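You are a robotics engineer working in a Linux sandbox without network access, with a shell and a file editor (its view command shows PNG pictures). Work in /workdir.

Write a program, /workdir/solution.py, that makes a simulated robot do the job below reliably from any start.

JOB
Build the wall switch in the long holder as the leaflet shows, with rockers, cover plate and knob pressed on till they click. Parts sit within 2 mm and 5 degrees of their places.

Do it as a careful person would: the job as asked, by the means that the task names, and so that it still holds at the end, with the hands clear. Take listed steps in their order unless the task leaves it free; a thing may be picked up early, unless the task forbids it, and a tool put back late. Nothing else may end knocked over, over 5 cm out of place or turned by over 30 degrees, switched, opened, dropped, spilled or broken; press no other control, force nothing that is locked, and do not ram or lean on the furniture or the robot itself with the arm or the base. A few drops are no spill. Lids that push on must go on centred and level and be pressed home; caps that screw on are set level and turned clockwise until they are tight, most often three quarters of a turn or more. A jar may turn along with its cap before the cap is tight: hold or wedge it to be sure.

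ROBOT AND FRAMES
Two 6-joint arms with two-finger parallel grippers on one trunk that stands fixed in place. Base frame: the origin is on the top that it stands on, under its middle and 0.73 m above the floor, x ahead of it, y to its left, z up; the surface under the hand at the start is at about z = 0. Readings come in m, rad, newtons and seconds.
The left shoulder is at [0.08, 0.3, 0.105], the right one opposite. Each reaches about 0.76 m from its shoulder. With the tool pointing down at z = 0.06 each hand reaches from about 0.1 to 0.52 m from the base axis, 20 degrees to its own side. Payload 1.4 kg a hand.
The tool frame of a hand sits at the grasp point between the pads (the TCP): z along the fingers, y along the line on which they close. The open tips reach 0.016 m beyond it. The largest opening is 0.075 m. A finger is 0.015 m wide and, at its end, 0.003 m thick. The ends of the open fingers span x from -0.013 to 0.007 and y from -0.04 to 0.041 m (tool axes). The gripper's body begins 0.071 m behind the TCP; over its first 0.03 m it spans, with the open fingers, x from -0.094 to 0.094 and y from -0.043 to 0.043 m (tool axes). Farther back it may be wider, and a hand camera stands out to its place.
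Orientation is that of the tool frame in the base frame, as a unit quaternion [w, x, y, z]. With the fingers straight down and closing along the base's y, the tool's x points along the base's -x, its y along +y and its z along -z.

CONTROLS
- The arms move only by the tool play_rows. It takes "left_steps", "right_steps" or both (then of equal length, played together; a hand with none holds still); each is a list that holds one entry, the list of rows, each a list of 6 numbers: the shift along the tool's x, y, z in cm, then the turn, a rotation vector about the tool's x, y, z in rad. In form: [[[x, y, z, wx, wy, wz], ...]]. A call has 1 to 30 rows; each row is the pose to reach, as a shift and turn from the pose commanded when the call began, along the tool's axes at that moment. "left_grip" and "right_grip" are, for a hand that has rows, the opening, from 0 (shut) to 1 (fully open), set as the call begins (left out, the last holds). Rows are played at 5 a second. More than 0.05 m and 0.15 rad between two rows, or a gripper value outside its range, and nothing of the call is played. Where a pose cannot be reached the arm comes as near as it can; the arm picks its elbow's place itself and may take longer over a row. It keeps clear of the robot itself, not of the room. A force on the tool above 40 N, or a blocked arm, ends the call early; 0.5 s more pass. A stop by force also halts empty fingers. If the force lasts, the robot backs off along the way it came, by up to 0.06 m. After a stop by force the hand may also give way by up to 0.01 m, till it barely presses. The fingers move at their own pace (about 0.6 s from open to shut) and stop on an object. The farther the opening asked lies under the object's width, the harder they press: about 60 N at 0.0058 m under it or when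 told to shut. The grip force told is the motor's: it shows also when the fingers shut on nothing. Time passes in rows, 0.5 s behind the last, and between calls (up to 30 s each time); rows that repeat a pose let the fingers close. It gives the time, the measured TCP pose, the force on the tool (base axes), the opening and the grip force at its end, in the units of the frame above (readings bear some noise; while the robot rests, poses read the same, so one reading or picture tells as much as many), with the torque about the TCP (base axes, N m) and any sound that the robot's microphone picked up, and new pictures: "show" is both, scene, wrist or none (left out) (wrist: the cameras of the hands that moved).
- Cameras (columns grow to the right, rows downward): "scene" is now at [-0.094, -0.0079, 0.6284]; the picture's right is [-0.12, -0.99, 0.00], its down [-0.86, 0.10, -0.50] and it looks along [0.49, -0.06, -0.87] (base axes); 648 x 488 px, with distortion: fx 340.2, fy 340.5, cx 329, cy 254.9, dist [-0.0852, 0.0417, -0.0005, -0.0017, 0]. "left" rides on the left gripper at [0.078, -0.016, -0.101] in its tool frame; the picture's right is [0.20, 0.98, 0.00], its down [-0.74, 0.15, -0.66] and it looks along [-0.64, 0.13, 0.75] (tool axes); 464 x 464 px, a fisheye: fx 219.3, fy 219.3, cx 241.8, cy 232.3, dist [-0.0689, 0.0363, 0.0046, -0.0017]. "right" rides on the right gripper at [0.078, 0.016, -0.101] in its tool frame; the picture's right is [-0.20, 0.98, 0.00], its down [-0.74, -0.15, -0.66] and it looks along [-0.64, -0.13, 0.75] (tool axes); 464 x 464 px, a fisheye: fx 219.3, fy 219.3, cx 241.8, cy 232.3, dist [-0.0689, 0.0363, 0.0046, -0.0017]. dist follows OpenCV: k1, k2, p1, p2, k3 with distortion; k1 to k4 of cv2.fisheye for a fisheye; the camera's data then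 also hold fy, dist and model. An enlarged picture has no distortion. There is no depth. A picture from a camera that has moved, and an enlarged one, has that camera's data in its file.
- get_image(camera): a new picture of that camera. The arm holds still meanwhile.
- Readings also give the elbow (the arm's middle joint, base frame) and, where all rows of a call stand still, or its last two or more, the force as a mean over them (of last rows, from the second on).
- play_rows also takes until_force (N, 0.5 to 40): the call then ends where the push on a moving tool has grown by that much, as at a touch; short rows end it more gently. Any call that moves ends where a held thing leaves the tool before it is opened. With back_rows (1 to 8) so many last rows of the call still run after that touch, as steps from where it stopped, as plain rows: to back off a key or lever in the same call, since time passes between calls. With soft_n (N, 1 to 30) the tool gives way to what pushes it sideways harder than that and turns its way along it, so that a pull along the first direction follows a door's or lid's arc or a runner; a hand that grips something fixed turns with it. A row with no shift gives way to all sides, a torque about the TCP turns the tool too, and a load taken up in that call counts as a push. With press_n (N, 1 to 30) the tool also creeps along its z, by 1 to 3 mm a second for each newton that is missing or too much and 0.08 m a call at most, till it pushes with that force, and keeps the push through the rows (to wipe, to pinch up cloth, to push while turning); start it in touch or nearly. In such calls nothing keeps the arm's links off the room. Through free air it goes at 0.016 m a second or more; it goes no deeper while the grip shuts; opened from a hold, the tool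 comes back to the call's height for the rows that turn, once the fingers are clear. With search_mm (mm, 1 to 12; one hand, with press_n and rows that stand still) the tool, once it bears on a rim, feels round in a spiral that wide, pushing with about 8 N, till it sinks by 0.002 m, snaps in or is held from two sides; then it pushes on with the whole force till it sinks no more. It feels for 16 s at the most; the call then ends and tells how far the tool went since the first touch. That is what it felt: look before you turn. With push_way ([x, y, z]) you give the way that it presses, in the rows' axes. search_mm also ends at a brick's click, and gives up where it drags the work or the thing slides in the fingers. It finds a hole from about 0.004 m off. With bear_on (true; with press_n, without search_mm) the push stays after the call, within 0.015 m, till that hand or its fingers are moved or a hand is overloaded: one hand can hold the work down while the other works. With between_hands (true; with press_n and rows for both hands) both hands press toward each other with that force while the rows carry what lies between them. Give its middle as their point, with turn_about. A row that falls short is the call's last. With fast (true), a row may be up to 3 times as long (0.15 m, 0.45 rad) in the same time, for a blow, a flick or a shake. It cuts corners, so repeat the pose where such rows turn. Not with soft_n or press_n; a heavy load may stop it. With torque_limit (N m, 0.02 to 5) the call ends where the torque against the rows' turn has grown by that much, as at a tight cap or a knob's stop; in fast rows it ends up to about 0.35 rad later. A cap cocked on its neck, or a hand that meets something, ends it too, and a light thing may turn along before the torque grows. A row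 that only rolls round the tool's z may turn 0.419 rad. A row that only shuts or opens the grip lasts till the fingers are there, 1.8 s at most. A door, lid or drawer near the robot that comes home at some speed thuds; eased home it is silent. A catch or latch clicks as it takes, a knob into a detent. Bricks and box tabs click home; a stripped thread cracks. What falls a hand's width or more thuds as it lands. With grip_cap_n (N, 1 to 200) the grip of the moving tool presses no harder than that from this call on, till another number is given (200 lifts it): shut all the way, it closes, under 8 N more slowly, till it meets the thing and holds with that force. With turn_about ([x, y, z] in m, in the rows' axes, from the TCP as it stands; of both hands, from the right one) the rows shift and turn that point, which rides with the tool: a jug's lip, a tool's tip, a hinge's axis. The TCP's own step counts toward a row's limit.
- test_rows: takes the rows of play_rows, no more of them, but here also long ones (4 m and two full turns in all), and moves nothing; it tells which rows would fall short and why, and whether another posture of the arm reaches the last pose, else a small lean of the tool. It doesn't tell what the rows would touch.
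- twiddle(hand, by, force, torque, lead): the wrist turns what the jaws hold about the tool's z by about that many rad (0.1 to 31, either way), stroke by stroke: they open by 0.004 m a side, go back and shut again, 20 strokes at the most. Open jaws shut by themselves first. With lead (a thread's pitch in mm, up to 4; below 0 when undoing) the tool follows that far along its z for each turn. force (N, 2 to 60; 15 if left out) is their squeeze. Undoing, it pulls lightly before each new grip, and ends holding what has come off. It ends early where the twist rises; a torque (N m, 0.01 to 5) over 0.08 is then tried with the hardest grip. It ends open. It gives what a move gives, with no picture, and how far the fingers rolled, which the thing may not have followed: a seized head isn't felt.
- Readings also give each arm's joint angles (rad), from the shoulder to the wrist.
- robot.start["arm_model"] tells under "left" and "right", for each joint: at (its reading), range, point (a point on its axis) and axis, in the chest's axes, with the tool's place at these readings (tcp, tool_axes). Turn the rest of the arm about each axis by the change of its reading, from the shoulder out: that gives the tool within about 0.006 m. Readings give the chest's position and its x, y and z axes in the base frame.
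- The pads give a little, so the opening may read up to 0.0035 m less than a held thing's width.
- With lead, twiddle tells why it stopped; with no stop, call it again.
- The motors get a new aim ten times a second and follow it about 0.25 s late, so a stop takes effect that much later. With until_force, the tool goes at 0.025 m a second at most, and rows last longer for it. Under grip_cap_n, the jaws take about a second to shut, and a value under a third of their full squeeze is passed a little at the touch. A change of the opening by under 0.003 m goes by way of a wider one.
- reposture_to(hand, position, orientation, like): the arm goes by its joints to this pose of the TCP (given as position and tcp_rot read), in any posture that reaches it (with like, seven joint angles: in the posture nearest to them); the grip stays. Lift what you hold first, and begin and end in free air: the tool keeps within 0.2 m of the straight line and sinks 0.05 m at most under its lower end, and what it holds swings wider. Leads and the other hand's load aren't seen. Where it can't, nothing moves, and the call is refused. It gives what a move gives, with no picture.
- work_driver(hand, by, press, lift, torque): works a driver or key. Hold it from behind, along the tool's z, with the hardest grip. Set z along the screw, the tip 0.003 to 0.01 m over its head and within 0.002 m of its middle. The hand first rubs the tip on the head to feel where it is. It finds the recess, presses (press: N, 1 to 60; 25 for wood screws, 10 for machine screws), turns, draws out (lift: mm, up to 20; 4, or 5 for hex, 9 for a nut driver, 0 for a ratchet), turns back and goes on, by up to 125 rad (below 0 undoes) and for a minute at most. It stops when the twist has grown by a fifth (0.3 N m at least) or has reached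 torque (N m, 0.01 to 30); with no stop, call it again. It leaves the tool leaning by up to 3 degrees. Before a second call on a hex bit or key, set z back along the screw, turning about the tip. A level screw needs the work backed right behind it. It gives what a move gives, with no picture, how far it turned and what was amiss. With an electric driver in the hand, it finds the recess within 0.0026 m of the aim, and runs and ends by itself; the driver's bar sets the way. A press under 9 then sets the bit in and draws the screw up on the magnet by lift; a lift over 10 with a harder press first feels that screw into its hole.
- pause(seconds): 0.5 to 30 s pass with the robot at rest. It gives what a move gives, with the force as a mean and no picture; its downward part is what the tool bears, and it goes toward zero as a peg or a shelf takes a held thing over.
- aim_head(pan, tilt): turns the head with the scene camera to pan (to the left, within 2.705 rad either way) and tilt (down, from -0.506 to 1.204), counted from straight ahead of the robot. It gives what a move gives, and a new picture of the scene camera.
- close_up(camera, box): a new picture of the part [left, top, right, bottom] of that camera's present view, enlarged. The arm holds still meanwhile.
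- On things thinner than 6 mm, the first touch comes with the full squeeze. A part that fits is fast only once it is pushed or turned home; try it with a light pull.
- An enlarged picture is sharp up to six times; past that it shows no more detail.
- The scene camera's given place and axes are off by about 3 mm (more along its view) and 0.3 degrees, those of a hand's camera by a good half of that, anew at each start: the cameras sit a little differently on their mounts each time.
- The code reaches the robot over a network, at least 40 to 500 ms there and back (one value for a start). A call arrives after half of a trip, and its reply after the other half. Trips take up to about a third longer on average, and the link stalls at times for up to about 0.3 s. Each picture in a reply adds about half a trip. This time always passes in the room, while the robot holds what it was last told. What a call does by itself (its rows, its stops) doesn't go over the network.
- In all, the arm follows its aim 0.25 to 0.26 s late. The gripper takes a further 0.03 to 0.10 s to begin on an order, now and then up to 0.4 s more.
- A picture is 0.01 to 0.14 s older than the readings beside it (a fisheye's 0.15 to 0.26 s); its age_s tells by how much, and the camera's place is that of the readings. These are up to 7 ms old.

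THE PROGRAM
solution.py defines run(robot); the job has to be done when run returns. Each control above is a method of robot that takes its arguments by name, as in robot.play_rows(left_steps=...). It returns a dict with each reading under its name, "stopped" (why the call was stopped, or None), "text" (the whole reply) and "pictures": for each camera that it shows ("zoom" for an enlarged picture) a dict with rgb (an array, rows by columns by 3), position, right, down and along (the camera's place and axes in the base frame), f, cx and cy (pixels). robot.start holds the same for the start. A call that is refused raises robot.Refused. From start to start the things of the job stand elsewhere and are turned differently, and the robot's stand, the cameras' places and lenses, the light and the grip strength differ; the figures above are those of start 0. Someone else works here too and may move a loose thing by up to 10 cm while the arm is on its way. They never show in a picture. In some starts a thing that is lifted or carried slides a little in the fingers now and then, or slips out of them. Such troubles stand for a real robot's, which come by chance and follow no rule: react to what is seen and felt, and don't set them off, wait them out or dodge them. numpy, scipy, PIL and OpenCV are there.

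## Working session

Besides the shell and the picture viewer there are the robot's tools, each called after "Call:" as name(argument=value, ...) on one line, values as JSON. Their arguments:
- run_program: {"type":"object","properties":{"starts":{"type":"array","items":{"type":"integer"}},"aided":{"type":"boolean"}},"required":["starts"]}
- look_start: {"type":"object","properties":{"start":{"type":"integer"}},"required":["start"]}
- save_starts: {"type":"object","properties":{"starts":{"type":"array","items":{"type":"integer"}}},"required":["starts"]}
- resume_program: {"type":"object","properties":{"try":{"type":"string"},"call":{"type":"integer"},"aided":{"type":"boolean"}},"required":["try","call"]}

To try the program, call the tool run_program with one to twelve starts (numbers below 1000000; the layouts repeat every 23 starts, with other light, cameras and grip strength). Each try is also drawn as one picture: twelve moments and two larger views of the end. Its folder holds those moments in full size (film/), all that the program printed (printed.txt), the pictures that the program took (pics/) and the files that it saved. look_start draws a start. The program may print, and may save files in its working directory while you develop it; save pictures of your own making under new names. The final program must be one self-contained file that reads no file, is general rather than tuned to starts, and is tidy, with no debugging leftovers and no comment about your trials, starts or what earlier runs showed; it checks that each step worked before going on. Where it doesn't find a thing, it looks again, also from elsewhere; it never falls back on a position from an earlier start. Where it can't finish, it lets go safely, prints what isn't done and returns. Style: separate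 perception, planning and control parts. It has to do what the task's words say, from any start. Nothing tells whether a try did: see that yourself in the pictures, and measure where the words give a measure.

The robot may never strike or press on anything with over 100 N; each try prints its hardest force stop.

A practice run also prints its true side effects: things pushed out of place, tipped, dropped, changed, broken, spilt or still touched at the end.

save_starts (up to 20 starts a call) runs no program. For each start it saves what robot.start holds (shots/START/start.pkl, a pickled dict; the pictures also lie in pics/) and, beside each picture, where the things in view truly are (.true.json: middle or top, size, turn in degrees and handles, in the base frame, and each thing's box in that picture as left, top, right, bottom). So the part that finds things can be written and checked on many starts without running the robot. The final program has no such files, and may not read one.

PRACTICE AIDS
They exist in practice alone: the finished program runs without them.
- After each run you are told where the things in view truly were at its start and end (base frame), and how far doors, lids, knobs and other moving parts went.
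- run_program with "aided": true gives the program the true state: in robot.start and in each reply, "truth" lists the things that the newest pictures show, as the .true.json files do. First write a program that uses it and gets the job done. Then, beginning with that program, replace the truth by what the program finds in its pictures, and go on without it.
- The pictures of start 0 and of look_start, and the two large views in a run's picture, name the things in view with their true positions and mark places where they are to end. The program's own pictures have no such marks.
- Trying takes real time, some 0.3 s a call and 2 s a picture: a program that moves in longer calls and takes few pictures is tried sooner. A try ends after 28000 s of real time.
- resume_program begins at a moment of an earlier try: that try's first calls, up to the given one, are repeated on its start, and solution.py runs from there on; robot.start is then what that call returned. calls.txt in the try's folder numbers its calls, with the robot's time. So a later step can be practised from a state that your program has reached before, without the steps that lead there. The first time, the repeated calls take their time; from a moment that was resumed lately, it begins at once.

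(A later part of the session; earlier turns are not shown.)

View /workdir/dev/m.png

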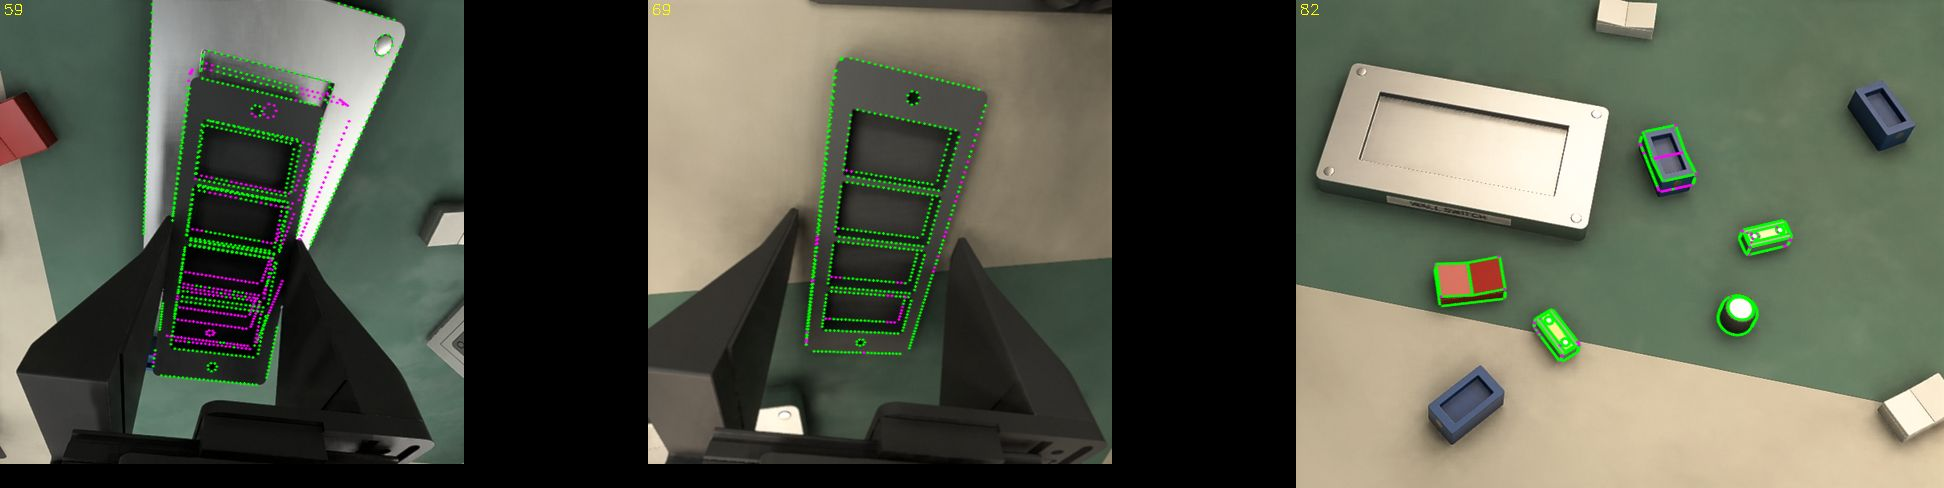

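```bash
cd /workdir && wc -l src/*.py && cat src/00_head.py src/10_geometry.py src/20_shape.py src/25_kit.py src/27_hand.py
```

```text
   23 src/00_head.py
  121 src/10_geometry.py
  117 src/20_shape.py
  139 src/25_kit.py
   66 src/27_hand.py
  212 src/30_view.py
   98 src/40_detect.py
   67 src/45_estimate.py
   72 src/50_kinematics.py
   83 src/55_steps.py
  228 src/57_plan.py
  214 src/60_arm.py
   81 src/65_scout.py
  275 src/70_fitter.py
 1796 total
"""Builds the wall switch in its holder, in the order that the leaflet shows.

The file has five parts: geometry, the kit's shapes, perception, planning and control.
Every part is located by fitting its edges to camera pictures.  The arms' own readings
are a few degrees off, so each hand is steered by what its camera sees.
Lengths are in metres unless a name or a docstring says millimetres; angles are in radians.
"""
import itertools
import re
from contextlib import suppress
from dataclasses import astuple, dataclass, field, replace

import cv2
import numpy as np
from scipy import fft
from scipy.spatial import ConvexHull
from scipy.spatial.distance import cdist
from scipy.spatial.transform import Rotation

MM = 0.001
DEG = np.pi / 180
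UP = np.array([0.0, 0.0, 1.0])
HANDS = ("left", "right")
# ======================================================================================
# Geometry
# ======================================================================================

def rigid(turn=(0, 0, 0), shift=(0, 0, 0)):
    """A 4 x 4 pose from a rotation (vector or matrix) and a position."""
    turn = np.asarray(turn, float)
    pose = np.eye(4)
    pose[:3, :3] = turn if turn.ndim == 2 else cv2.Rodrigues(turn)[0]
    pose[:3, 3] = shift
    return pose


def flat(x=0.0, y=0.0, z=0.0, yaw=0.0):
    """A level pose."""
    return rigid((0, 0, yaw), (x, y, z))


def inverse(pose):
    return rigid(pose[:3, :3].T, -pose[:3, :3].T @ pose[:3, 3])


def carry(pose, points):
    """Points given in a pose's axes, in the axes that the pose is given in."""
    return np.asarray(points, float) @ pose[:3, :3].T + pose[:3, 3]


def turn_of(pose):
    return Rotation.from_matrix(pose[:3, :3]).as_rotvec()


def offset_of(pose):
    """Shift and rotation vector of a pose, as six numbers."""
    return np.concatenate([pose[:3, 3], turn_of(pose)])


def nudged(pose, offset):
    """A pose moved by six numbers along and about its own axes."""
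    return pose @ rigid(offset[3:], offset[:3])


def raised(pose, height):
    return flat(z=height) @ pose


def yaw_of(pose):
    return np.arctan2(pose[1, 0], pose[0, 0])


def tilt_of(pose):
    return np.arccos(np.clip(pose[2, 2], -1, 1))


def apart(first, second):
    """Level distance between two poses."""
    return np.linalg.norm(first[:2, 3] - second[:2, 3])


def wrapped(angle, period=2 * np.pi):
    return (angle + period / 2) % period - period / 2


def unit(vectors):
    vectors = np.asarray(vectors, float)
    return vectors / (np.linalg.norm(vectors, axis=-1, keepdims=True) + 1e-12)


def steps_between(first, last, length, angle):
    """Evenly spaced poses after the first up to the last, no farther apart than given."""
    turn = turn_of(inverse(first) @ last)
    shift = last[:3, 3] - first[:3, 3]
    count = max(1, int(np.ceil(max(np.linalg.norm(shift) / length, np.linalg.norm(turn) / angle))))
    return [rigid(first[:3, :3] @ rigid(turn * k / count)[:3, :3], first[:3, 3] + shift * k / count)
            for k in range(1, count + 1)]


def box_corners(low, high):
    return np.array(list(itertools.product(*zip(low, high))), float)


class Solid:
    """A convex body, kept as its corners and its bounding planes."""

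    def __init__(self, corners, planes=None):
        self.corners = np.asarray(corners, float)
        if planes is None:
            planes = np.unique(ConvexHull(self.corners).equations.round(7), axis=0)
        self.planes = planes

    def moved(self, pose):
        return Solid(carry(pose, self.corners), self.planes @ inverse(pose))

    def grown(self, margin):
        return Solid(self.corners, self.planes - (0, 0, 0, margin))

    def hides(self, eye, points, margin=0.0):
        """Which of the points the body, grown by a margin, hides from the eye."""
        at_eye = self.planes[:, :3] @ eye + self.planes[:, 3] - margin
        rate = (points - eye) @ self.planes[:, :3].T
        crossing = -at_eye / np.where(np.abs(rate) < 1e-12, 1e-12, rate)
        enter = np.where(rate <= -1e-12, crossing, 0.0).max(axis=1)
        leave = np.where(rate > -1e-12, crossing, 1.0).min(axis=1)
        return np.maximum(enter, 0.0) < np.minimum(leave, 1.0)


def balls_of(points, radius):
    """Points with a radius as a fourth column."""
    return np.insert(np.asarray(points, float).reshape(-1, 3), 3, radius, axis=1)


class Obstacles:
    """Several solids, measured against in one go."""

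    def __init__(self, solids):
        self.planes = np.concatenate([solid.planes for solid in solids])
        self.starts = np.cumsum([0] + [len(solid.planes) for solid in solids[:-1]])

    def clearance(self, balls):
        """A lower bound of the least gap between the balls and the solids."""
        gaps = np.maximum.reduceat(self.planes[:, :3] @ balls[:, :3].T + self.planes[:, 3:], self.starts)
        return (gaps.min(axis=0) - balls[:, 3]).min()
# ======================================================================================
# The kit's shapes
# ======================================================================================

class Shape:
    """A thing's edges as sample points, and the solids that it fills.  Drawn in millimetres.

    A sample has a place, a direction, the normals of the two faces that meet there, the
    radius that rounds them off, a weight and, inside a pocket, the mouth it is seen through.
    """

    NO_MOUTH = (0, 0, 0, 0, 0)

    def __init__(self, pitch):
        self.pitch = pitch
        self.rows = []
        self.solids = []
        self._table = None

    def sample(self, place, direction, first, second, radius=0.0, weight=1.0, mouth=NO_MOUTH):
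        first, second = unit(first), unit(second)
        axis = np.asarray(place, float) - radius * (first + second) / (1 + first @ second)
        self.rows.append([*axis * MM, *unit(direction), *first, *second, radius * MM, weight,
                          *np.multiply(mouth, MM)])

    def line(self, start, end, first=UP, second=UP, **style):
        start, end = np.asarray(start, float), np.asarray(end, float)
        count = self.count(np.linalg.norm(end - start))
        for share in (np.arange(count) + 0.5) / count:
            self.sample(start + share * (end - start), end - start, first, second, **style)
        return self

    def count(self, length):
        return max(1, int(round(length / self.pitch)))

    def outline(self, size, z, middle=(0, 0), trim=0.5, face=1, wall=0, **style):
        """Four sides of a level rectangle; face: up or down; wall: outward, inward or none."""
        for axis, sign in itertools.product((0, 1), (-1, 1)):
            out, along = sign * np.eye(3)[axis], np.eye(3)[1 - axis]
            centre = np.array([*middle, z]) + out * size[axis] / 2
            half = along * (size[1 - axis] / 2 - trim)
            first = face * UP if face else wall * out
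            self.line(centre - half, centre + half, first, wall * out if wall else first, **style)
        return self

    def circle(self, diameter, z, middle=(0, 0), face=1, wall=0, arc=(0, 2 * np.pi), **style):
        count = self.count((arc[1] - arc[0]) * diameter / 2)
        for angle in arc[0] + (arc[1] - arc[0]) * (np.arange(count) + 0.5) / count:
            out = np.array([np.cos(angle), np.sin(angle), 0.0])
            self.sample(np.array([*middle, z]) + out * diameter / 2, np.cross(UP, out),
                        face * UP, wall * out if wall else face * UP, **style)
        return self

    def posts(self, size, low, high, corner):
        """The four upright, rounded edges of a block."""
        for sx, sy in itertools.product((-1, 1), repeat=2):
            x, y = sx * size[0] / 2, sy * size[1] / 2
            self.line((x, y, low + 0.5), (x, y, high - 0.5), (sx, 0, 0), (0, sy, 0), radius=corner)
        return self

    def fill(self, size, low, high, middle=(0, 0)):
        corners = box_corners((-size[0] / 2, -size[1] / 2, low), (size[0] / 2, size[1] / 2, high))
        self.solids.append(Solid((corners + (*middle, 0)) * MM))
        return self

    def block(self, size, height, corner, bevel):
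        self.outline(size, height, trim=corner, wall=1, radius=bevel)
        self.outline(size, 0, trim=corner, face=-1, wall=1, radius=bevel, weight=0.5)
        return self.posts(size, 0, height, corner)

    def pocket(self, size, top, floor, middle=(0, 0), bevel=0.0, floor_weight=0.3):
        mouth = (*middle, top, size[0] / 2, size[1] / 2)
        self.outline(size, top, middle, trim=1.0, wall=-1, radius=bevel)
        return self.outline(size, floor, middle, trim=1.0, face=0, wall=-1, weight=floor_weight, mouth=mouth)

    @property
    def table(self):
        if self._table is None:
            self._table = np.array(self.rows)
        return self._table

    def seen_from(self, eye):
        """Places, directions and weights of the samples; the weight is 0 where one can't be seen."""
        table = self.table
        axis, direction, first, second = (table[:, k:k + 3] for k in (0, 3, 6, 9))
        radius, weight, mouth = table[:, 12], table[:, 13], table[:, 14:]
        ray = unit(eye - axis)
        facing = ((first * ray).sum(1) > 0.02).astype(int) + ((second * ray).sum(1) > 0.02)
        crest = unit(first + second)
        rim = unit(np.cross(direction, ray))
        rim *= np.sign((rim * crest).sum(1))[:, None]
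        places = axis + radius[:, None] * np.where(facing[:, None] == 2, crest, rim)
        soft = (facing == 2) & (radius > 0.9 * MM)
        at_mouth = places + ray * ((mouth[:, 2] - places[:, 2]) / np.maximum(ray[:, 2], 1e-3))[:, None]
        sunk = (mouth[:, 3] > 0) & (np.abs(at_mouth[:, :2] - mouth[:, :2]) > mouth[:, 3:]).any(1)
        slant = np.linalg.norm(np.cross(direction, ray), axis=1)
        return places, direction, weight * slant * ((facing > 0) & ~soft & ~sunk)


class Group:
    """Several shapes at fixed poses, seen as one; they may hide each other."""

    def __init__(self, members):
        self.members = list(members)
        self.owned = [[solid.moved(pose) for solid in shape.solids] for shape, pose, _ in self.members]
        self.solids = [solid for solids in self.owned for solid in solids]

    def seen_from(self, eye):
        parts = []
        for index, (shape, pose, trust) in enumerate(self.members):
            places, directions, weights = shape.seen_from(carry(inverse(pose), eye))
            places, weights = carry(pose, places), weights * trust
            for other, solids in enumerate(self.owned):
                for solid in solids if other != index else ():
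                    weights = weights * ~solid.hides(eye, places, 0.1 * MM)
            parts.append((places, directions @ pose[:3, :3].T, weights))
        return tuple(np.concatenate(column) for column in zip(*parts))
BAY_PITCH = 25.0


def holder_shape():
    size, top = (174.9, 95.1), 15.7
    shape = Shape(2.5).block(size, top, 5.6, 0.2).fill(size, 0, top - 5)
    shape.pocket((127.3, 54.9), top, 11)
    for sx, sy in itertools.product((-1, 1), repeat=2):
        shape.circle(6.8, top + 0.5, (sx * 79.6, sy * 40.6), weight=0.5)
    front = (0, -1, 0)
    label = [(x, -47.6, z) for x, z in ((-40.1, 3.2), (40.1, 3.2), (40.1, 11.9), (-40.1, 11.9))]
    for start, end in zip(label, label[1:] + label[:1]):
        shape.line(start, end, front, front, weight=0.5)
    return shape


def frame_shape():
    shape = Shape(2.0).block((126, 54), 12, 3.3, 0.2).fill((126, 54), 0, 12)
    for bay in range(4):
        shape.pocket((22.75, 40.75), 12, 3, ((bay - 1.5) * BAY_PITCH, 0), floor_weight=0.15)
    for side in (-1, 1):
        shape.circle(4.2, 12, (side * 56, 0))
    return shape


def body_shape():
    shape = Shape(1.0).block((22, 40), 19, 1.5, 0.4).fill((22, 40), 0, 19)
    return shape.pocket((13.8, 28.8), 19, 14, bevel=0.45)


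def dimmer_shape():
    shape = Shape(1.0).block((22, 40), 19, 1.5, 0.4).fill((22, 40), 0, 19).fill((6, 6), 19, 29)
    return shape.posts((5.9, 5.9), 19, 27.5, 2.95).circle(5.9, 28.8, wall=1, radius=1.4, weight=0.5)


def slider_shape():
    shape = Shape(0.8).block((12.9, 28), 10.4, 0.8, 0.25).fill((13, 28), 0, 10.6)
    shape.outline((6.9, 26.1), 10.5)
    for side in (-1, 1):
        shape.circle(4.9, 11, (0, side * 8.45), weight=0.5)
    return shape


def rocker_shape():
    size, half_x, half_y, crest, dip = (23.2, 40), 11.3, 19.75, 12.45, 9.25
    shape = Shape(1.0).posts(size, 0, 8, 1.0).fill(size, 0, 12)
    shape.outline(size, 0, trim=1, face=-1, wall=1, radius=0.4, weight=0.5)
    shape.line((-half_x, 0, dip), (half_x, 0, dip), weight=0.6)
    for sy in (-1, 1):
        slope = (0, sy * (dip - crest), half_y)
        shape.line((-half_x, sy * half_y, crest), (half_x, sy * half_y, crest), slope, (0, sy, 0), radius=0.2)
        for sx in (-1, 1):
            shape.line((sx * half_x, 0, dip), (sx * half_x, sy * half_y, crest), slope, (sx, 0, 0), radius=0.2)
    return shape


def cover_shape():
    shape = Shape(2.0).block((140, 60), 7.5, 5.3, 0.6)
    for side in (-1, 1):
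        shape.fill((140, 9), 0, 8, (0, side * 25.5)).fill((20, 42), 0, 8, (side * 60, 0))
    return shape.pocket((100.1, 41.9), 7.5, 0.3, bevel=0.4)


def knob_shape():
    shape = Shape(0.8).posts((21, 21), 0, 11, 10.5).fill((20, 20), 0, 15)
    shape.circle(21.2, 12.0, wall=1, radius=1.0).circle(15.0, 15.3)
    return shape.circle(20.7, 0, face=-1, wall=1, radius=0.3, weight=0.7)


def leaflet_shape():
    """The leaning board with its grid of steps; the origin is the middle of its lower edge."""
    lean = rigid((60 * DEG, 0, 0), (0, 0, 3))
    face = lean[:3, 2]
    shape = Shape(8.0)
    upright = [((x, 0), (x, 302)) for x in (-210, 210)] + [((x, 9), (x, 271)) for x in (-201, -67, 67, 201)]
    level = [((-210, y), (210, y)) for y in (0, 302)] + [((-201, y), (201, y)) for y in (95.5, 183, 271)]
    for start, end in upright + level:
        shape.line(carry(lean, (*start, 0)), carry(lean, (*end, 0)), face, face)
    profile = ((-3, 0), (-3, 6), (148, 266), (156, 266), (190, 0))
    shape.solids.append(Solid(np.array([(x, y, z) for x in (-210, 210) for y, z in profile]) * MM))
    return shape


@dataclass(frozen=True)
class Tint:
    """The ranges of a colour: red and blue as logarithms of their ratio to green, and green itself."""
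    red: tuple = (-0.13, 0.2)
    blue: tuple = (-0.27, 0.15)
    green: tuple = (0, 300)


@dataclass(frozen=True, eq=False)
class Kind:
    """A kind of part.  Its origin is the middle of its underside and it is fitted gripped across its y."""
    name: str
    shape: Shape
    size_mm: tuple
    face_mm: float          # height of the top face
    patch_mm: tuple         # (x from, x to, y from, y to): where, mirrored, the top shows its colour
    tint: Tint
    tips_mm: float = 0.0    # how high above its underside the fingertips end
    entry_mm: float = 0.0   # how far above its seat it first meets what guides it
    clicks: bool = False
    round: bool = False

    @property
    def size(self):
        return np.array(self.size_mm) * MM

    @property
    def radius(self):
        return np.hypot(*self.size[:2]) / 2

    @property
    def large(self):
        return self.radius > 50 * MM

    @property
    def corners(self):
        return box_corners(self.size * (-0.5, -0.5, 0), self.size * (0.5, 0.5, 1))

    def solids(self, pose):
        return [solid.moved(pose) for solid in self.shape.solids]


GREY, WHITE, DARK = Tint(), Tint(green=(85, 300)), Tint((-0.25, 0.35), (-0.4, 0.3), (0, 150))
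BLUE, RED = Tint((-1.5, -0.08), (0.08, 1.5)), Tint((0.3, 3), (-0.6, 0.3))
OCHRE, BRASS = Tint((-0.04, 0.45), (-1.0, -0.1)), Tint((-0.06, 0.7), (-2.5, -0.04))

HOLDER = Kind("holder", holder_shape(), (175, 95, 16), 15.7, (0, 70, 32, 44), GREY)
FRAME = Kind("switch frame", frame_shape(), (126, 54, 12), 12, (0, 58, 22, 25.5), GREY, 4.5, 5)
BODY = Kind("switch body", body_shape(), (22, 40, 19), 19, (0, 9, 16, 18.5), BLUE, 9, 9)
DIMMER = Kind("dimmer module", dimmer_shape(), (22, 40, 29), 19, (0, 9, 10, 18), OCHRE, 9, 9)
SLIDER = Kind("contact slider", slider_shape(), (13, 28, 11), 10.4, (0, 2, 0, 4.5), BRASS, 4, 5)
RED_ROCKER = Kind("red rocker", rocker_shape(), (23.2, 40, 12.4), 11, (0, 9, 3, 17), RED, 3, 6, True)
WHITE_ROCKER = Kind("white rocker", RED_ROCKER.shape, (23.2, 40, 12.4), 11, (0, 9, 3, 17), WHITE, 3, 6, True)
COVER = Kind("cover plate", cover_shape(), (140, 60, 8), 7.5, (53, 66, 0, 26), WHITE, 1, 22, True)
KNOB = Kind("dimmer knob", knob_shape(), (21, 20.5, 15.3), 13, (6.2, 6.8, 6.2, 6.8), DARK, 4, 9, True, True)
LEAFLET = leaflet_shape()
TIP = 16 * MM
WIDEST = 75 * MM
FINGER_FRONT = 7.3
# Along a finger, in millimetres of the tool's axes: z, x of its slanted back, its thickness.
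FINGER_PROFILE = ((16, -5, 2.6), (0, -20, 6.5), (-25, -40, 15), (-43, -60, 24), (-56, -94, 30), (-72, -94, 30))


def finger_sections(opening, side):
    """The four corners of each cross-section of one finger, in the tool's axes."""
    return np.array([[(x, side * (opening / MM / 2 + out), z) for x in (FINGER_FRONT, back) for out in (0, thick)]
                     for z, back, thick in FINGER_PROFILE]) * MM


FINGER_SOLIDS = {side: [Solid(finger_sections(0, side)[rows].reshape(-1, 3)) for rows in ([0, 1], [1, 2, 3], [3, 4, 5])]
                 for side in (-1, 1)}
PALM = Solid(box_corners((-94, -55, -110), (10, 55, -66)) * MM)


def hand_solids(opening):
    return [PALM] + [solid.moved(flat(y=side * opening / 2))
                     for side, solids in FINGER_SOLIDS.items() for solid in solids]


def between_pads(hold):
    """A part's pose in the tool's axes as the pads leave it: in the middle between them, and square to them."""
    axes = hold[:3, :3].T
    across = max([*axes, *-axes], key=lambda axis: axis[1])
    turn = rigid(np.cross(across, (0, 1, 0)))[:3, :3] @ hold[:3, :3]
    return rigid(turn, hold[:3, 3] * (1, 0, 1))


def finger_skin():
    """Points spread over the outside and the edges of a shut finger on the tool's +y side."""
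    sections = finger_sections(0, 1)
    levels = np.vstack([np.linspace(low, high, count, endpoint=False)
                        for low, high, count in zip(sections, sections[1:], (4, 4, 1, 1, 1))])
    outside = np.linspace(levels[:, 1], levels[:, 3], 4).reshape(-1, 3)
    return np.vstack([outside, levels[:, 0], levels[:, 2]])


FINGER_SKIN = finger_skin()
PALM_SKIN = np.array(list(itertools.product(np.linspace(-94, 10, 5), np.linspace(-50, 50, 5), (-66, -88, -110)))) * MM
WRIST_BALLS = balls_of([(-0.044, 0, z) for z in (-0.11, -0.145, -0.18)], 0.038)


def hand_balls(opening, camera, load=()):
    """The hand, its camera and the points of a load as balls in the tool's axes."""
    finger = FINGER_SKIN + (0, opening / 2, 0)
    points = np.vstack([finger, finger * (1, -1, 1), PALM_SKIN, np.reshape(load, (-1, 3))])
    return np.vstack([balls_of(points, 0), WRIST_BALLS, balls_of(camera + (0, 0, -0.014), 0.027)])


def fingers_shape(opening):
    """The fingers' outline as the hand's own camera sees it, in the tool's axes."""
    shape = Shape(0.6)
    front, end = (1, 0, 0), (0, 0, 1)
    for side in (-1, 1):
        def at(x, out, z):
            return x, side * (opening / MM / 2 + out), z
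        inner = (0, -side, 0)
        shape.line(at(FINGER_FRONT, 0.5, 16), at(FINGER_FRONT, 2.0, 16), front, end, radius=1.5, weight=4)
        shape.line(at(FINGER_FRONT, 3.13, 14), at(FINGER_FRONT, 5.59, 0), front, (0, side, 0))
        shape.line(at(FINGER_FRONT, 6.46, -8), at(FINGER_FRONT, 11.66, -22), front, (0, side, 0.3), weight=0.5)
        shape.line(at(5, 0.23, 16), at(-3, 0.24, 16), end, inner)
        shape.line(at(-8, 0.24, 13), at(-26, 0.77, -7), (-1, 0, 1), inner, weight=0.5)
    return shape
```

```bash
cd /workdir && cat src/30_view.py src/40_detect.py src/45_estimate.py
```

```text
# ======================================================================================
# Perception
# ======================================================================================

class View:
    """One picture with its lens and the camera's pose."""

    def __init__(self, picture):
        self.rgb = np.ascontiguousarray(picture["rgb"])
        self.height, self.width = self.rgb.shape[:2]
        left, _, right = np.linalg.svd(np.array([picture[k] for k in ("right", "down", "along")], float).T)
        self.pose = rigid(left @ right, picture["position"])
        self.focal = np.array([picture["f"], picture.get("fy", picture["f"])], float)
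        self.centre = np.array([picture["cx"], picture["cy"]], float)
        self.model = picture.get("model")
        self.dist = picture.get("dist")
        self.tone = cv2.GaussianBlur(self.rgb.astype(np.float32), (0, 0), 0.7)

    def pixels(self, points):
        """Where points given in the camera's axes show."""
        points = np.asarray(points, float)
        side, depth = points[..., :2], points[..., 2:]
        if self.model == "fisheye":
            angle = np.arctan2(np.linalg.norm(side, axis=-1, keepdims=True), depth)
            bend = sum(k * np.minimum(angle, 1.5) ** (2 * n + 2) for n, k in enumerate(self.dist))
            plane = unit(side) * angle * (1 + bend)
        else:
            plane = side / np.maximum(depth, 1e-3)
            if self.dist is not None:
                k1, k2, p1, p2, k3 = self.dist
                x, y = plane[..., :1], plane[..., 1:]
                r2 = np.minimum(x * x + y * y, 4.0)
                plane = plane * (1 + k1 * r2 + k2 * r2 ** 2 + k3 * r2 ** 3) + np.concatenate(
                    [2 * p1 * x * y + p2 * (r2 + 2 * x * x), p1 * (r2 + 2 * y * y) + 2 * p2 * x * y], -1)
        return plane * self.focal + self.centre

    def shows(self, pixels, border=2.0):
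        """Which of these pixel positions lie in the picture."""
        size = np.array([self.width - 1, self.height - 1])
        inside = ((pixels >= border) & (pixels <= size - border)).all(axis=-1)
        if self.model == "fisheye":
            inside &= np.linalg.norm(pixels - self.centre, axis=-1) < self.width / 2 - border
        return inside

    @staticmethod
    def lookup(image, pixels):
        """The image's values at a two-dimensional array of pixel positions."""
        return cv2.remap(image, pixels.astype(np.float32), None, cv2.INTER_LINEAR,
                         borderMode=cv2.BORDER_REPLICATE)

    def edges_across(self, pixels, normals, reach):
        """Offsets and strengths of the edges met along each normal within a reach in pixels."""
        steps = np.arange(-reach - 2, reach + 3)
        line = pixels[:, None] + steps[None, :, None] * normals[:, None]
        aside = 1.5 * (normals[:, ::-1] * (1, -1))[:, None]
        before, on, after = (self.lookup(self.tone, line + k * aside) for k in (-1, 0, 1))
        profile = (before + on + after) / 3
        slope = np.linalg.norm(profile[:, 2:] - profile[:, :-2], axis=2) / 2
        level = profile[:, 2:-2] + 30
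        contrast = np.linalg.norm((profile[:, 3:-1] - profile[:, 1:-3]) / level, axis=2) / 2
        askew = np.linalg.norm((after - before)[:, 2:-2] / level, axis=2) / 3
        low, mid, high = slope[:, :-2], slope[:, 1:-1], slope[:, 2:]
        peak = (mid > low) & (mid >= high) & self.shows(line[:, 2:-2], 1.0)
        offsets = steps[2:-2] + 0.5 * (high - low) / np.maximum(2 * mid - low - high, 1e-6) * peak
        return offsets, np.maximum(contrast - 1.2 * askew - 0.006, 0) * peak


@dataclass
class Trace:
    """The samples of a shape that a view shows."""
    index: np.ndarray
    places: np.ndarray
    weights: np.ndarray
    pixels: np.ndarray
    normals: np.ndarray
    share: float


@dataclass
class Fit:
    """A shape's pose in the camera's axes, how sure it is, and how well the picture bears it out."""
    pose: np.ndarray
    information: np.ndarray
    support: float
    share: float


def trace(view, shape, pose, screens=()):
    """Projects a shape at a pose in the camera's axes; screens are (solid, margin) in those axes."""
    places, directions, weights = shape.seen_from(inverse(pose)[:3, 3])
    index = np.flatnonzero(weights > 0)
    points = carry(pose, places[index])
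    pixels = view.pixels(points)
    keep = view.shows(pixels) & (points[:, 2] > 0.01)
    for solid, margin in screens:
        keep &= ~solid.hides(np.zeros(3), points, margin)
    index, points, pixels = index[keep], points[keep], pixels[keep]
    along = unit(view.pixels(points + 0.2 * MM * directions[index] @ pose[:3, :3].T) - pixels)
    return Trace(index, places[index], weights[index], pixels, along[:, ::-1] * (1, -1),
                 weights[index].sum() / max(weights.sum(), 1e-9))


def sensitivity(view, pose, traced):
    """How each sample moves along its normal, in pixels, with the six offsets of the pose."""
    points = carry(pose, traced.places)
    step = 0.01 * MM
    pull = np.stack([((view.pixels(points + step * axis) - traced.pixels) * traced.normals).sum(1) / step
                     for axis in pose[:3, :3].T], axis=1)
    return np.hstack([pull, np.cross(traced.places, pull)])


def match_edges(view, traced, blur):
    """For each sample the offset to the edge that it most likely belongs to, and the belief in it."""
    offsets, strengths = view.edges_across(traced.pixels, traced.normals, int(2.5 * blur + 1.5))
    likeness = strengths * np.exp(-0.5 * (offsets / blur) ** 2)
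    total = likeness.sum(1)
    return (likeness * offsets).sum(1) / (total + 1e-9), total / (total + 0.012)


def fit_shape(view, shape, expected, sureness, start=None, screens=(), blurs=(4, 3, 2, 1.5, 1.2, 1, 1, 1)):
    """Fits a shape's edges to a picture, given an expected pose and that pose's information matrix."""
    pose = expected if start is None else start
    information = np.zeros((6, 6))
    for blur in blurs:
        traced = trace(view, shape, pose, screens)
        if len(traced.index) < 8:
            return Fit(pose, np.zeros((6, 6)), 0.0, 0.0)
        misses, belief = match_edges(view, traced, blur)
        rates = sensitivity(view, pose, traced)
        weighted = rates * (traced.weights * belief / (2.0 * blur) ** 2)[:, None]
        information = weighted.T @ rates
        drift = offset_of(inverse(expected) @ pose)
        pose = nudged(pose, np.linalg.solve(information + sureness, weighted.T @ misses - sureness @ drift))
    return Fit(pose, information, *support_of(view, shape, pose, screens))


def support_of(view, shape, pose, screens=()):
    """The share of the shape's shown edges that the picture has too, and the share that is shown."""
    traced = trace(view, shape, pose, screens)
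    if len(traced.index) < 8:
        return 0.0, 0.0
    offsets, strengths = view.edges_across(traced.pixels, traced.normals, 3)
    slack = np.clip(0.3 * MM * view.focal[0] / np.linalg.norm(carry(pose, traced.places), axis=1), 1.0, 2.5)
    best = (strengths * (np.abs(offsets) < slack[:, None])).max(axis=1)
    return float(np.average(np.minimum(best / 0.012, 1.0), weights=traced.weights)), traced.share


def sureness_of(shift, height, tilt, yaw):
    """The information matrix of a pose with these spreads."""
    return np.diag(1.0 / np.array([shift, shift, height, tilt, tilt, yaw]) ** 2)


def edge_field(tone, spread=1.0):
    """Edge directions as complex numbers of doubled angle, near 1 in size on a clear edge."""
    gx = cv2.Sobel(tone, cv2.CV_32F, 1, 0, scale=1 / 8) / (tone + 30)
    gy = cv2.Sobel(tone, cv2.CV_32F, 0, 1, scale=1 / 8) / (tone + 30)
    xx, yy, xy = (gx * gx).sum(2), (gy * gy).sum(2), (gx * gy).sum(2)
    energy = xx + yy
    level = 0.5 * energy + 0.5 * cv2.dilate(energy, np.ones((3, 3), np.uint8)) + 0.03 ** 2
    return (cv2.GaussianBlur((xx - yy) / level, (0, 0), spread)
            + 1j * cv2.GaussianBlur(2 * xy / level, (0, 0), spread)).astype(np.complex64)


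class Matcher:
    """Slides edge templates over an edge field."""

    def __init__(self, edges, margin):
        self.size = tuple(fft.next_fast_len(n + margin) for n in edges.shape)
        self.spectrum = fft.fft2(edges, self.size)

    def scores(self, pixels, normals, weights):
        """The template's score for each shift, as rows by columns; negative shifts wrap round."""
        template = np.zeros(self.size, np.complex64)
        columns, rows = np.rint(pixels).astype(int).T
        np.add.at(template, (rows % self.size[0], columns % self.size[1]),
                  weights / weights.sum() * (normals[:, 0] + 1j * normals[:, 1]) ** 2)
        return fft.ifft2(self.spectrum * np.conj(fft.fft2(template))).real


def peaks_of(scores, count, radius, least):
    """(score, row, column) of the best local maxima."""
    scores = np.ascontiguousarray(scores, np.float32)
    tops = (scores >= cv2.dilate(scores, np.ones((2 * radius + 1,) * 2, np.uint8))) & (scores > least)
    return sorted(((scores[r, c], r, c) for r, c in zip(*np.nonzero(tops))), reverse=True)[:count]


def seek_shape(view, shape, expected, sureness, reach, screens=(), variants=((0,) * 6,), tries=3):
    """Fits a shape that may lie up to a reach aside from where it is expected."""
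    distance = np.linalg.norm(expected[:3, 3])
    scale = view.focal[0] / distance
    shrink = int(np.clip(round(0.7 * MM * scale), 1, 4))
    span = int(reach * scale / shrink) + 1
    tone = cv2.resize(view.tone, None, fx=1 / shrink, fy=1 / shrink, interpolation=cv2.INTER_AREA)
    matcher = Matcher(edge_field(tone), 2 * span)
    shifts = np.arange(-span, span + 1)
    guesses = []
    for variant in variants:
        pose = nudged(expected, variant)
        traced = trace(view, shape, pose, screens)
        if len(traced.index) < 8:
            continue
        scores = matcher.scores((traced.pixels + 0.5) / shrink - 0.5, traced.normals, traced.weights)
        middle = carry(pose, np.average(traced.places, axis=0, weights=traced.weights))
        rates = np.stack([view.pixels(middle + MM * axis) - view.pixels(middle) for axis in np.eye(3)], 1) / MM
        for score, row, column in peaks_of(scores[np.ix_(shifts, shifts)], 2, 2, 0.02):
            move = np.linalg.pinv(rates) @ (shrink * shifts[[column, row]])
            guesses.append((score, rigid(shift=move) @ pose))
    guesses.sort(key=lambda guess: -guess[0])
    blurs = (1.8 * shrink, 1.5 * shrink, 1.2 * shrink, max(shrink, 1.2), max(0.7 * shrink, 1.2), 1.2, 1, 1, 1)
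    fits = [fit_shape(view, shape, expected, sureness, start, screens, blurs)
            for start in [pose for _, pose in guesses[:tries]] + [expected]]
    return max(fits, key=lambda fit: fit.support * min(1.0, fit.share / max(fits[-1].share, 1e-3) + 0.2))
@dataclass(eq=False)
class Sighting:
    """A part found lying on the bench."""
    kind: Kind
    pose: np.ndarray
    support: float
    failed_grasps: list = field(default_factory=list)


LYING = sureness_of(10 * MM, 2 * MM, 0.5 * DEG, 10 * DEG)


def grounded(view, seen):
    """The level pose on the bench that lies on the line of sight to a pose in the camera's axes."""
    pose, eye = view.pose @ seen, view.pose[:3, 3]
    return flat(*(eye + (pose[:3, 3] - eye) * eye[2] / (eye[2] - pose[2, 3])), yaw_of(pose))


def colour_at(view, pose, patch_mm, height_mm):
    """Median colour of a level patch, mirrored into all four quarters of a part posed in the camera's axes."""
    xs, ys = (np.outer((-1, 1), np.linspace(*patch_mm[k:k + 2], 4)).ravel() for k in (0, 2))
    points = np.array([(x, y, height_mm) for x in xs for y in ys]) * MM
    return np.median(view.lookup(view.tone, view.pixels(carry(pose, points))[None])[0], axis=0) + 4


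def colour_fits(view, kind, pose):
    red, green, blue = colour_at(view, pose, kind.patch_mm, kind.face_mm)
    values = (np.log(red / green), np.log(blue / green), green)
    return all(low <= value <= high for value, (low, high) in zip(values, astuple(kind.tint)))


class TopView:
    """A picture redrawn as seen from straight above, in which top faces keep their outlines."""

    HEIGHT = 13 * MM

    def __init__(self, view, middle, half, cell):
        self.view, self.cell = view, cell
        ticks = np.arange(-half, half, cell)
        grid = np.stack(np.meshgrid(middle[0] + ticks, middle[1] + ticks), axis=-1)
        pixels = view.pixels(carry(inverse(view.pose), np.insert(grid, 2, self.HEIGHT, axis=2)))
        shown = view.shows(pixels)
        x, y, width, height = cv2.boundingRect(shown.astype(np.uint8))
        crop = np.s_[y:y + max(height, 2), x:x + max(width, 2)]
        self.grid, self.shown = grid[crop], shown[crop]
        per_cell = cell * view.focal[0] / np.linalg.norm(view.pose[:3, 3] - (*middle[:2], 0))
        tone = view.lookup(cv2.GaussianBlur(view.tone, (0, 0), max(0.3, 0.45 * per_cell)), pixels[crop])
        self.matcher = Matcher(edge_field(tone, 0.8) * self.shown, 24)

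    def guesses(self, kind, count, least):
        """Level poses at which a kind's top face may lie, the likeliest first."""
        eye, face = self.view.pose[:3, 3], kind.face_mm * MM
        places, directions, weights = kind.shape.seen_from(100 * UP)
        top = (weights > 0.2) & (np.abs(places[:, 2] - face) < 3.5 * MM)
        growth = (eye[2] - self.HEIGHT) / (eye[2] - face)
        yaws = [0.0] if kind.round else np.arange(0, np.pi, 2.2 * self.cell / kind.radius)
        rows, columns = self.shown.shape
        best, best_yaw = np.zeros((rows, columns), np.float32), np.zeros((rows, columns))
        for yaw in yaws:
            turn = flat(yaw=yaw)[:2, :2].T
            scores = self.matcher.scores(places[top, :2] @ turn * growth / self.cell,
                                         unit(directions[top, 1::-1] * (1, -1)) @ turn, weights[top])
            better = scores[:rows, :columns] > best
            best[better], best_yaw[better] = scores[:rows, :columns][better], yaw
        return [flat(*(eye[:2] + (self.grid[r, c] - eye[:2]) / growth), 0, best_yaw[r, c])
                for _, r, c in peaks_of(best * self.shown, count, 3, least)]


def find_parts(view, kinds, middle, half, screens=(), least=0.7):
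    """The parts of these kinds that a picture shows standing on the bench within a square."""
    to_camera = inverse(view.pose)
    tops, found = {}, []
    for kind in kinds:
        cell = 2 * MM if kind.large else 0.9 * MM
        if cell not in tops:
            tops[cell] = TopView(view, middle, half, cell)
        guesses = [to_camera @ guess for guess in tops[cell].guesses(kind, 40, 0.07)]
        for guess in [guess for guess in guesses if colour_fits(view, kind, guess)][:25 if kind.large else 8]:
            blur = max(1.5, 1.2 * cell * view.focal[0] / np.linalg.norm(guess[:3, 3]))
            fit = fit_shape(view, kind.shape, guess, LYING, screens=screens, blurs=np.geomspace(blur, 0.9, 6))
            if fit.support > least and fit.share > 0.75 and colour_fits(view, kind, fit.pose):
                found.append(Sighting(kind, grounded(view, fit.pose), fit.support * fit.share ** 0.3))
    return distinct(found)


def overlap(first, second):
    """Whether two sightings claim the same spot."""
    return any((np.abs(carry(inverse(a.pose), b.pose[:3, 3])[:2]) < a.kind.size[:2] / 2 + 3 * MM).all()
               for a, b in ((first, second), (second, first)))


def distinct(sightings):
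    """Of sightings that claim the same spot, keeps the best."""
    kept = []
    for sighting in sorted(sightings, key=lambda s: -s.support - 4 * s.kind.radius):
        if not any(overlap(sighting, other) for other in kept):
            kept.append(sighting)
    return kept
def transfer(pose):
    """The matrix that restates six small offsets, given in a pose's axes, in the axes it is given in."""
    turn = pose[:3, :3]
    return np.block([[turn, np.cross(pose[:3, 3], turn.T).T], [np.zeros((3, 3)), turn]])


def spread_of(shift, height, tilt, yaw):
    """The covariance of a pose with these spreads."""
    return np.diag(np.array([shift, shift, height, tilt, tilt, yaw]) ** 2)


class ReadingError:
    """A Kalman filter for how far a hand truly lies from where its motors read it.

    Each joint has a lasting offset, one that changes with the posture and one that changes
    with every move; a last shift stands for the scene camera's own error.
    """

    SPREADS = np.concatenate([[0.02, 0.02, 0.03, 0.05, 0.05, 0.05], [0.005, 0.006, 0.008, 0.012, 0.012, 0.012],
                              [0.001, 0.001, 0.001, 0.003, 0.003, 0.004], [0.003, 0.003, 0.002]])
    TRAVELS = np.repeat([np.inf, 1.5, 0.02, np.inf], [6, 6, 6, 3])

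    def __init__(self, linkage, angles):
        self.linkage, self.angles = linkage, angles
        self.state = np.zeros(len(self.SPREADS))
        self.covariance = np.diag(self.SPREADS ** 2)
        shift = self.effect(angles)[:3]
        gain = self.covariance @ shift.T @ np.linalg.inv(shift @ self.covariance @ shift.T + np.eye(3) * 0.007 ** 2)
        self.covariance -= gain @ shift @ self.covariance

    def effect(self, angles):
        rates = self.linkage.rates(angles)
        tool = self.linkage.forward(angles)[0]
        return np.hstack([rates, rates, rates, np.vstack([tool[:3, :3].T, np.zeros((3, 3))])])

    def offset(self, angles):
        """The true tool pose's offset from the read one."""
        return self.effect(angles) @ (self.state * self.fading(angles))

    def as_read(self, tool):
        """What the motors will read when the tool truly has this pose."""
        angles = self.linkage.angles_for(nudged(tool, -self.offset(self.angles)))
        return tool @ inverse(nudged(np.eye(4), self.offset(self.angles if angles is None else angles)))

    def fading(self, angles):
        return np.exp(-np.linalg.norm(angles - self.angles) / self.TRAVELS)

    def follow(self, angles):
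        fading = self.fading(angles) * np.exp(-0.003 / self.TRAVELS)
        self.state *= fading
        self.covariance = self.covariance * np.outer(fading, fading) + np.diag(self.SPREADS ** 2 * (1 - fading ** 2))
        self.angles = angles

    def loosen(self):
        """Allows for the give of the joints under a push."""
        self.covariance += np.diag((4 * self.SPREADS * (self.TRAVELS < 0.1)) ** 2)

    def spread_at(self, tool_in_thing):
        """How unsure the hand's pose makes a thing's seen pose, in the thing's axes."""
        effect = transfer(tool_in_thing) @ self.effect(self.angles)
        return effect @ self.covariance @ effect.T

    def correct(self, tool_in_thing, surprise, before, after):
        """Takes in that a thing was seen off by a surprise, whose spread fell from before to after."""
        gain = self.covariance @ (transfer(tool_in_thing) @ self.effect(self.angles)).T @ np.linalg.inv(before)
        self.state -= gain @ surprise
        self.covariance -= gain @ (before - after) @ gain.T
```

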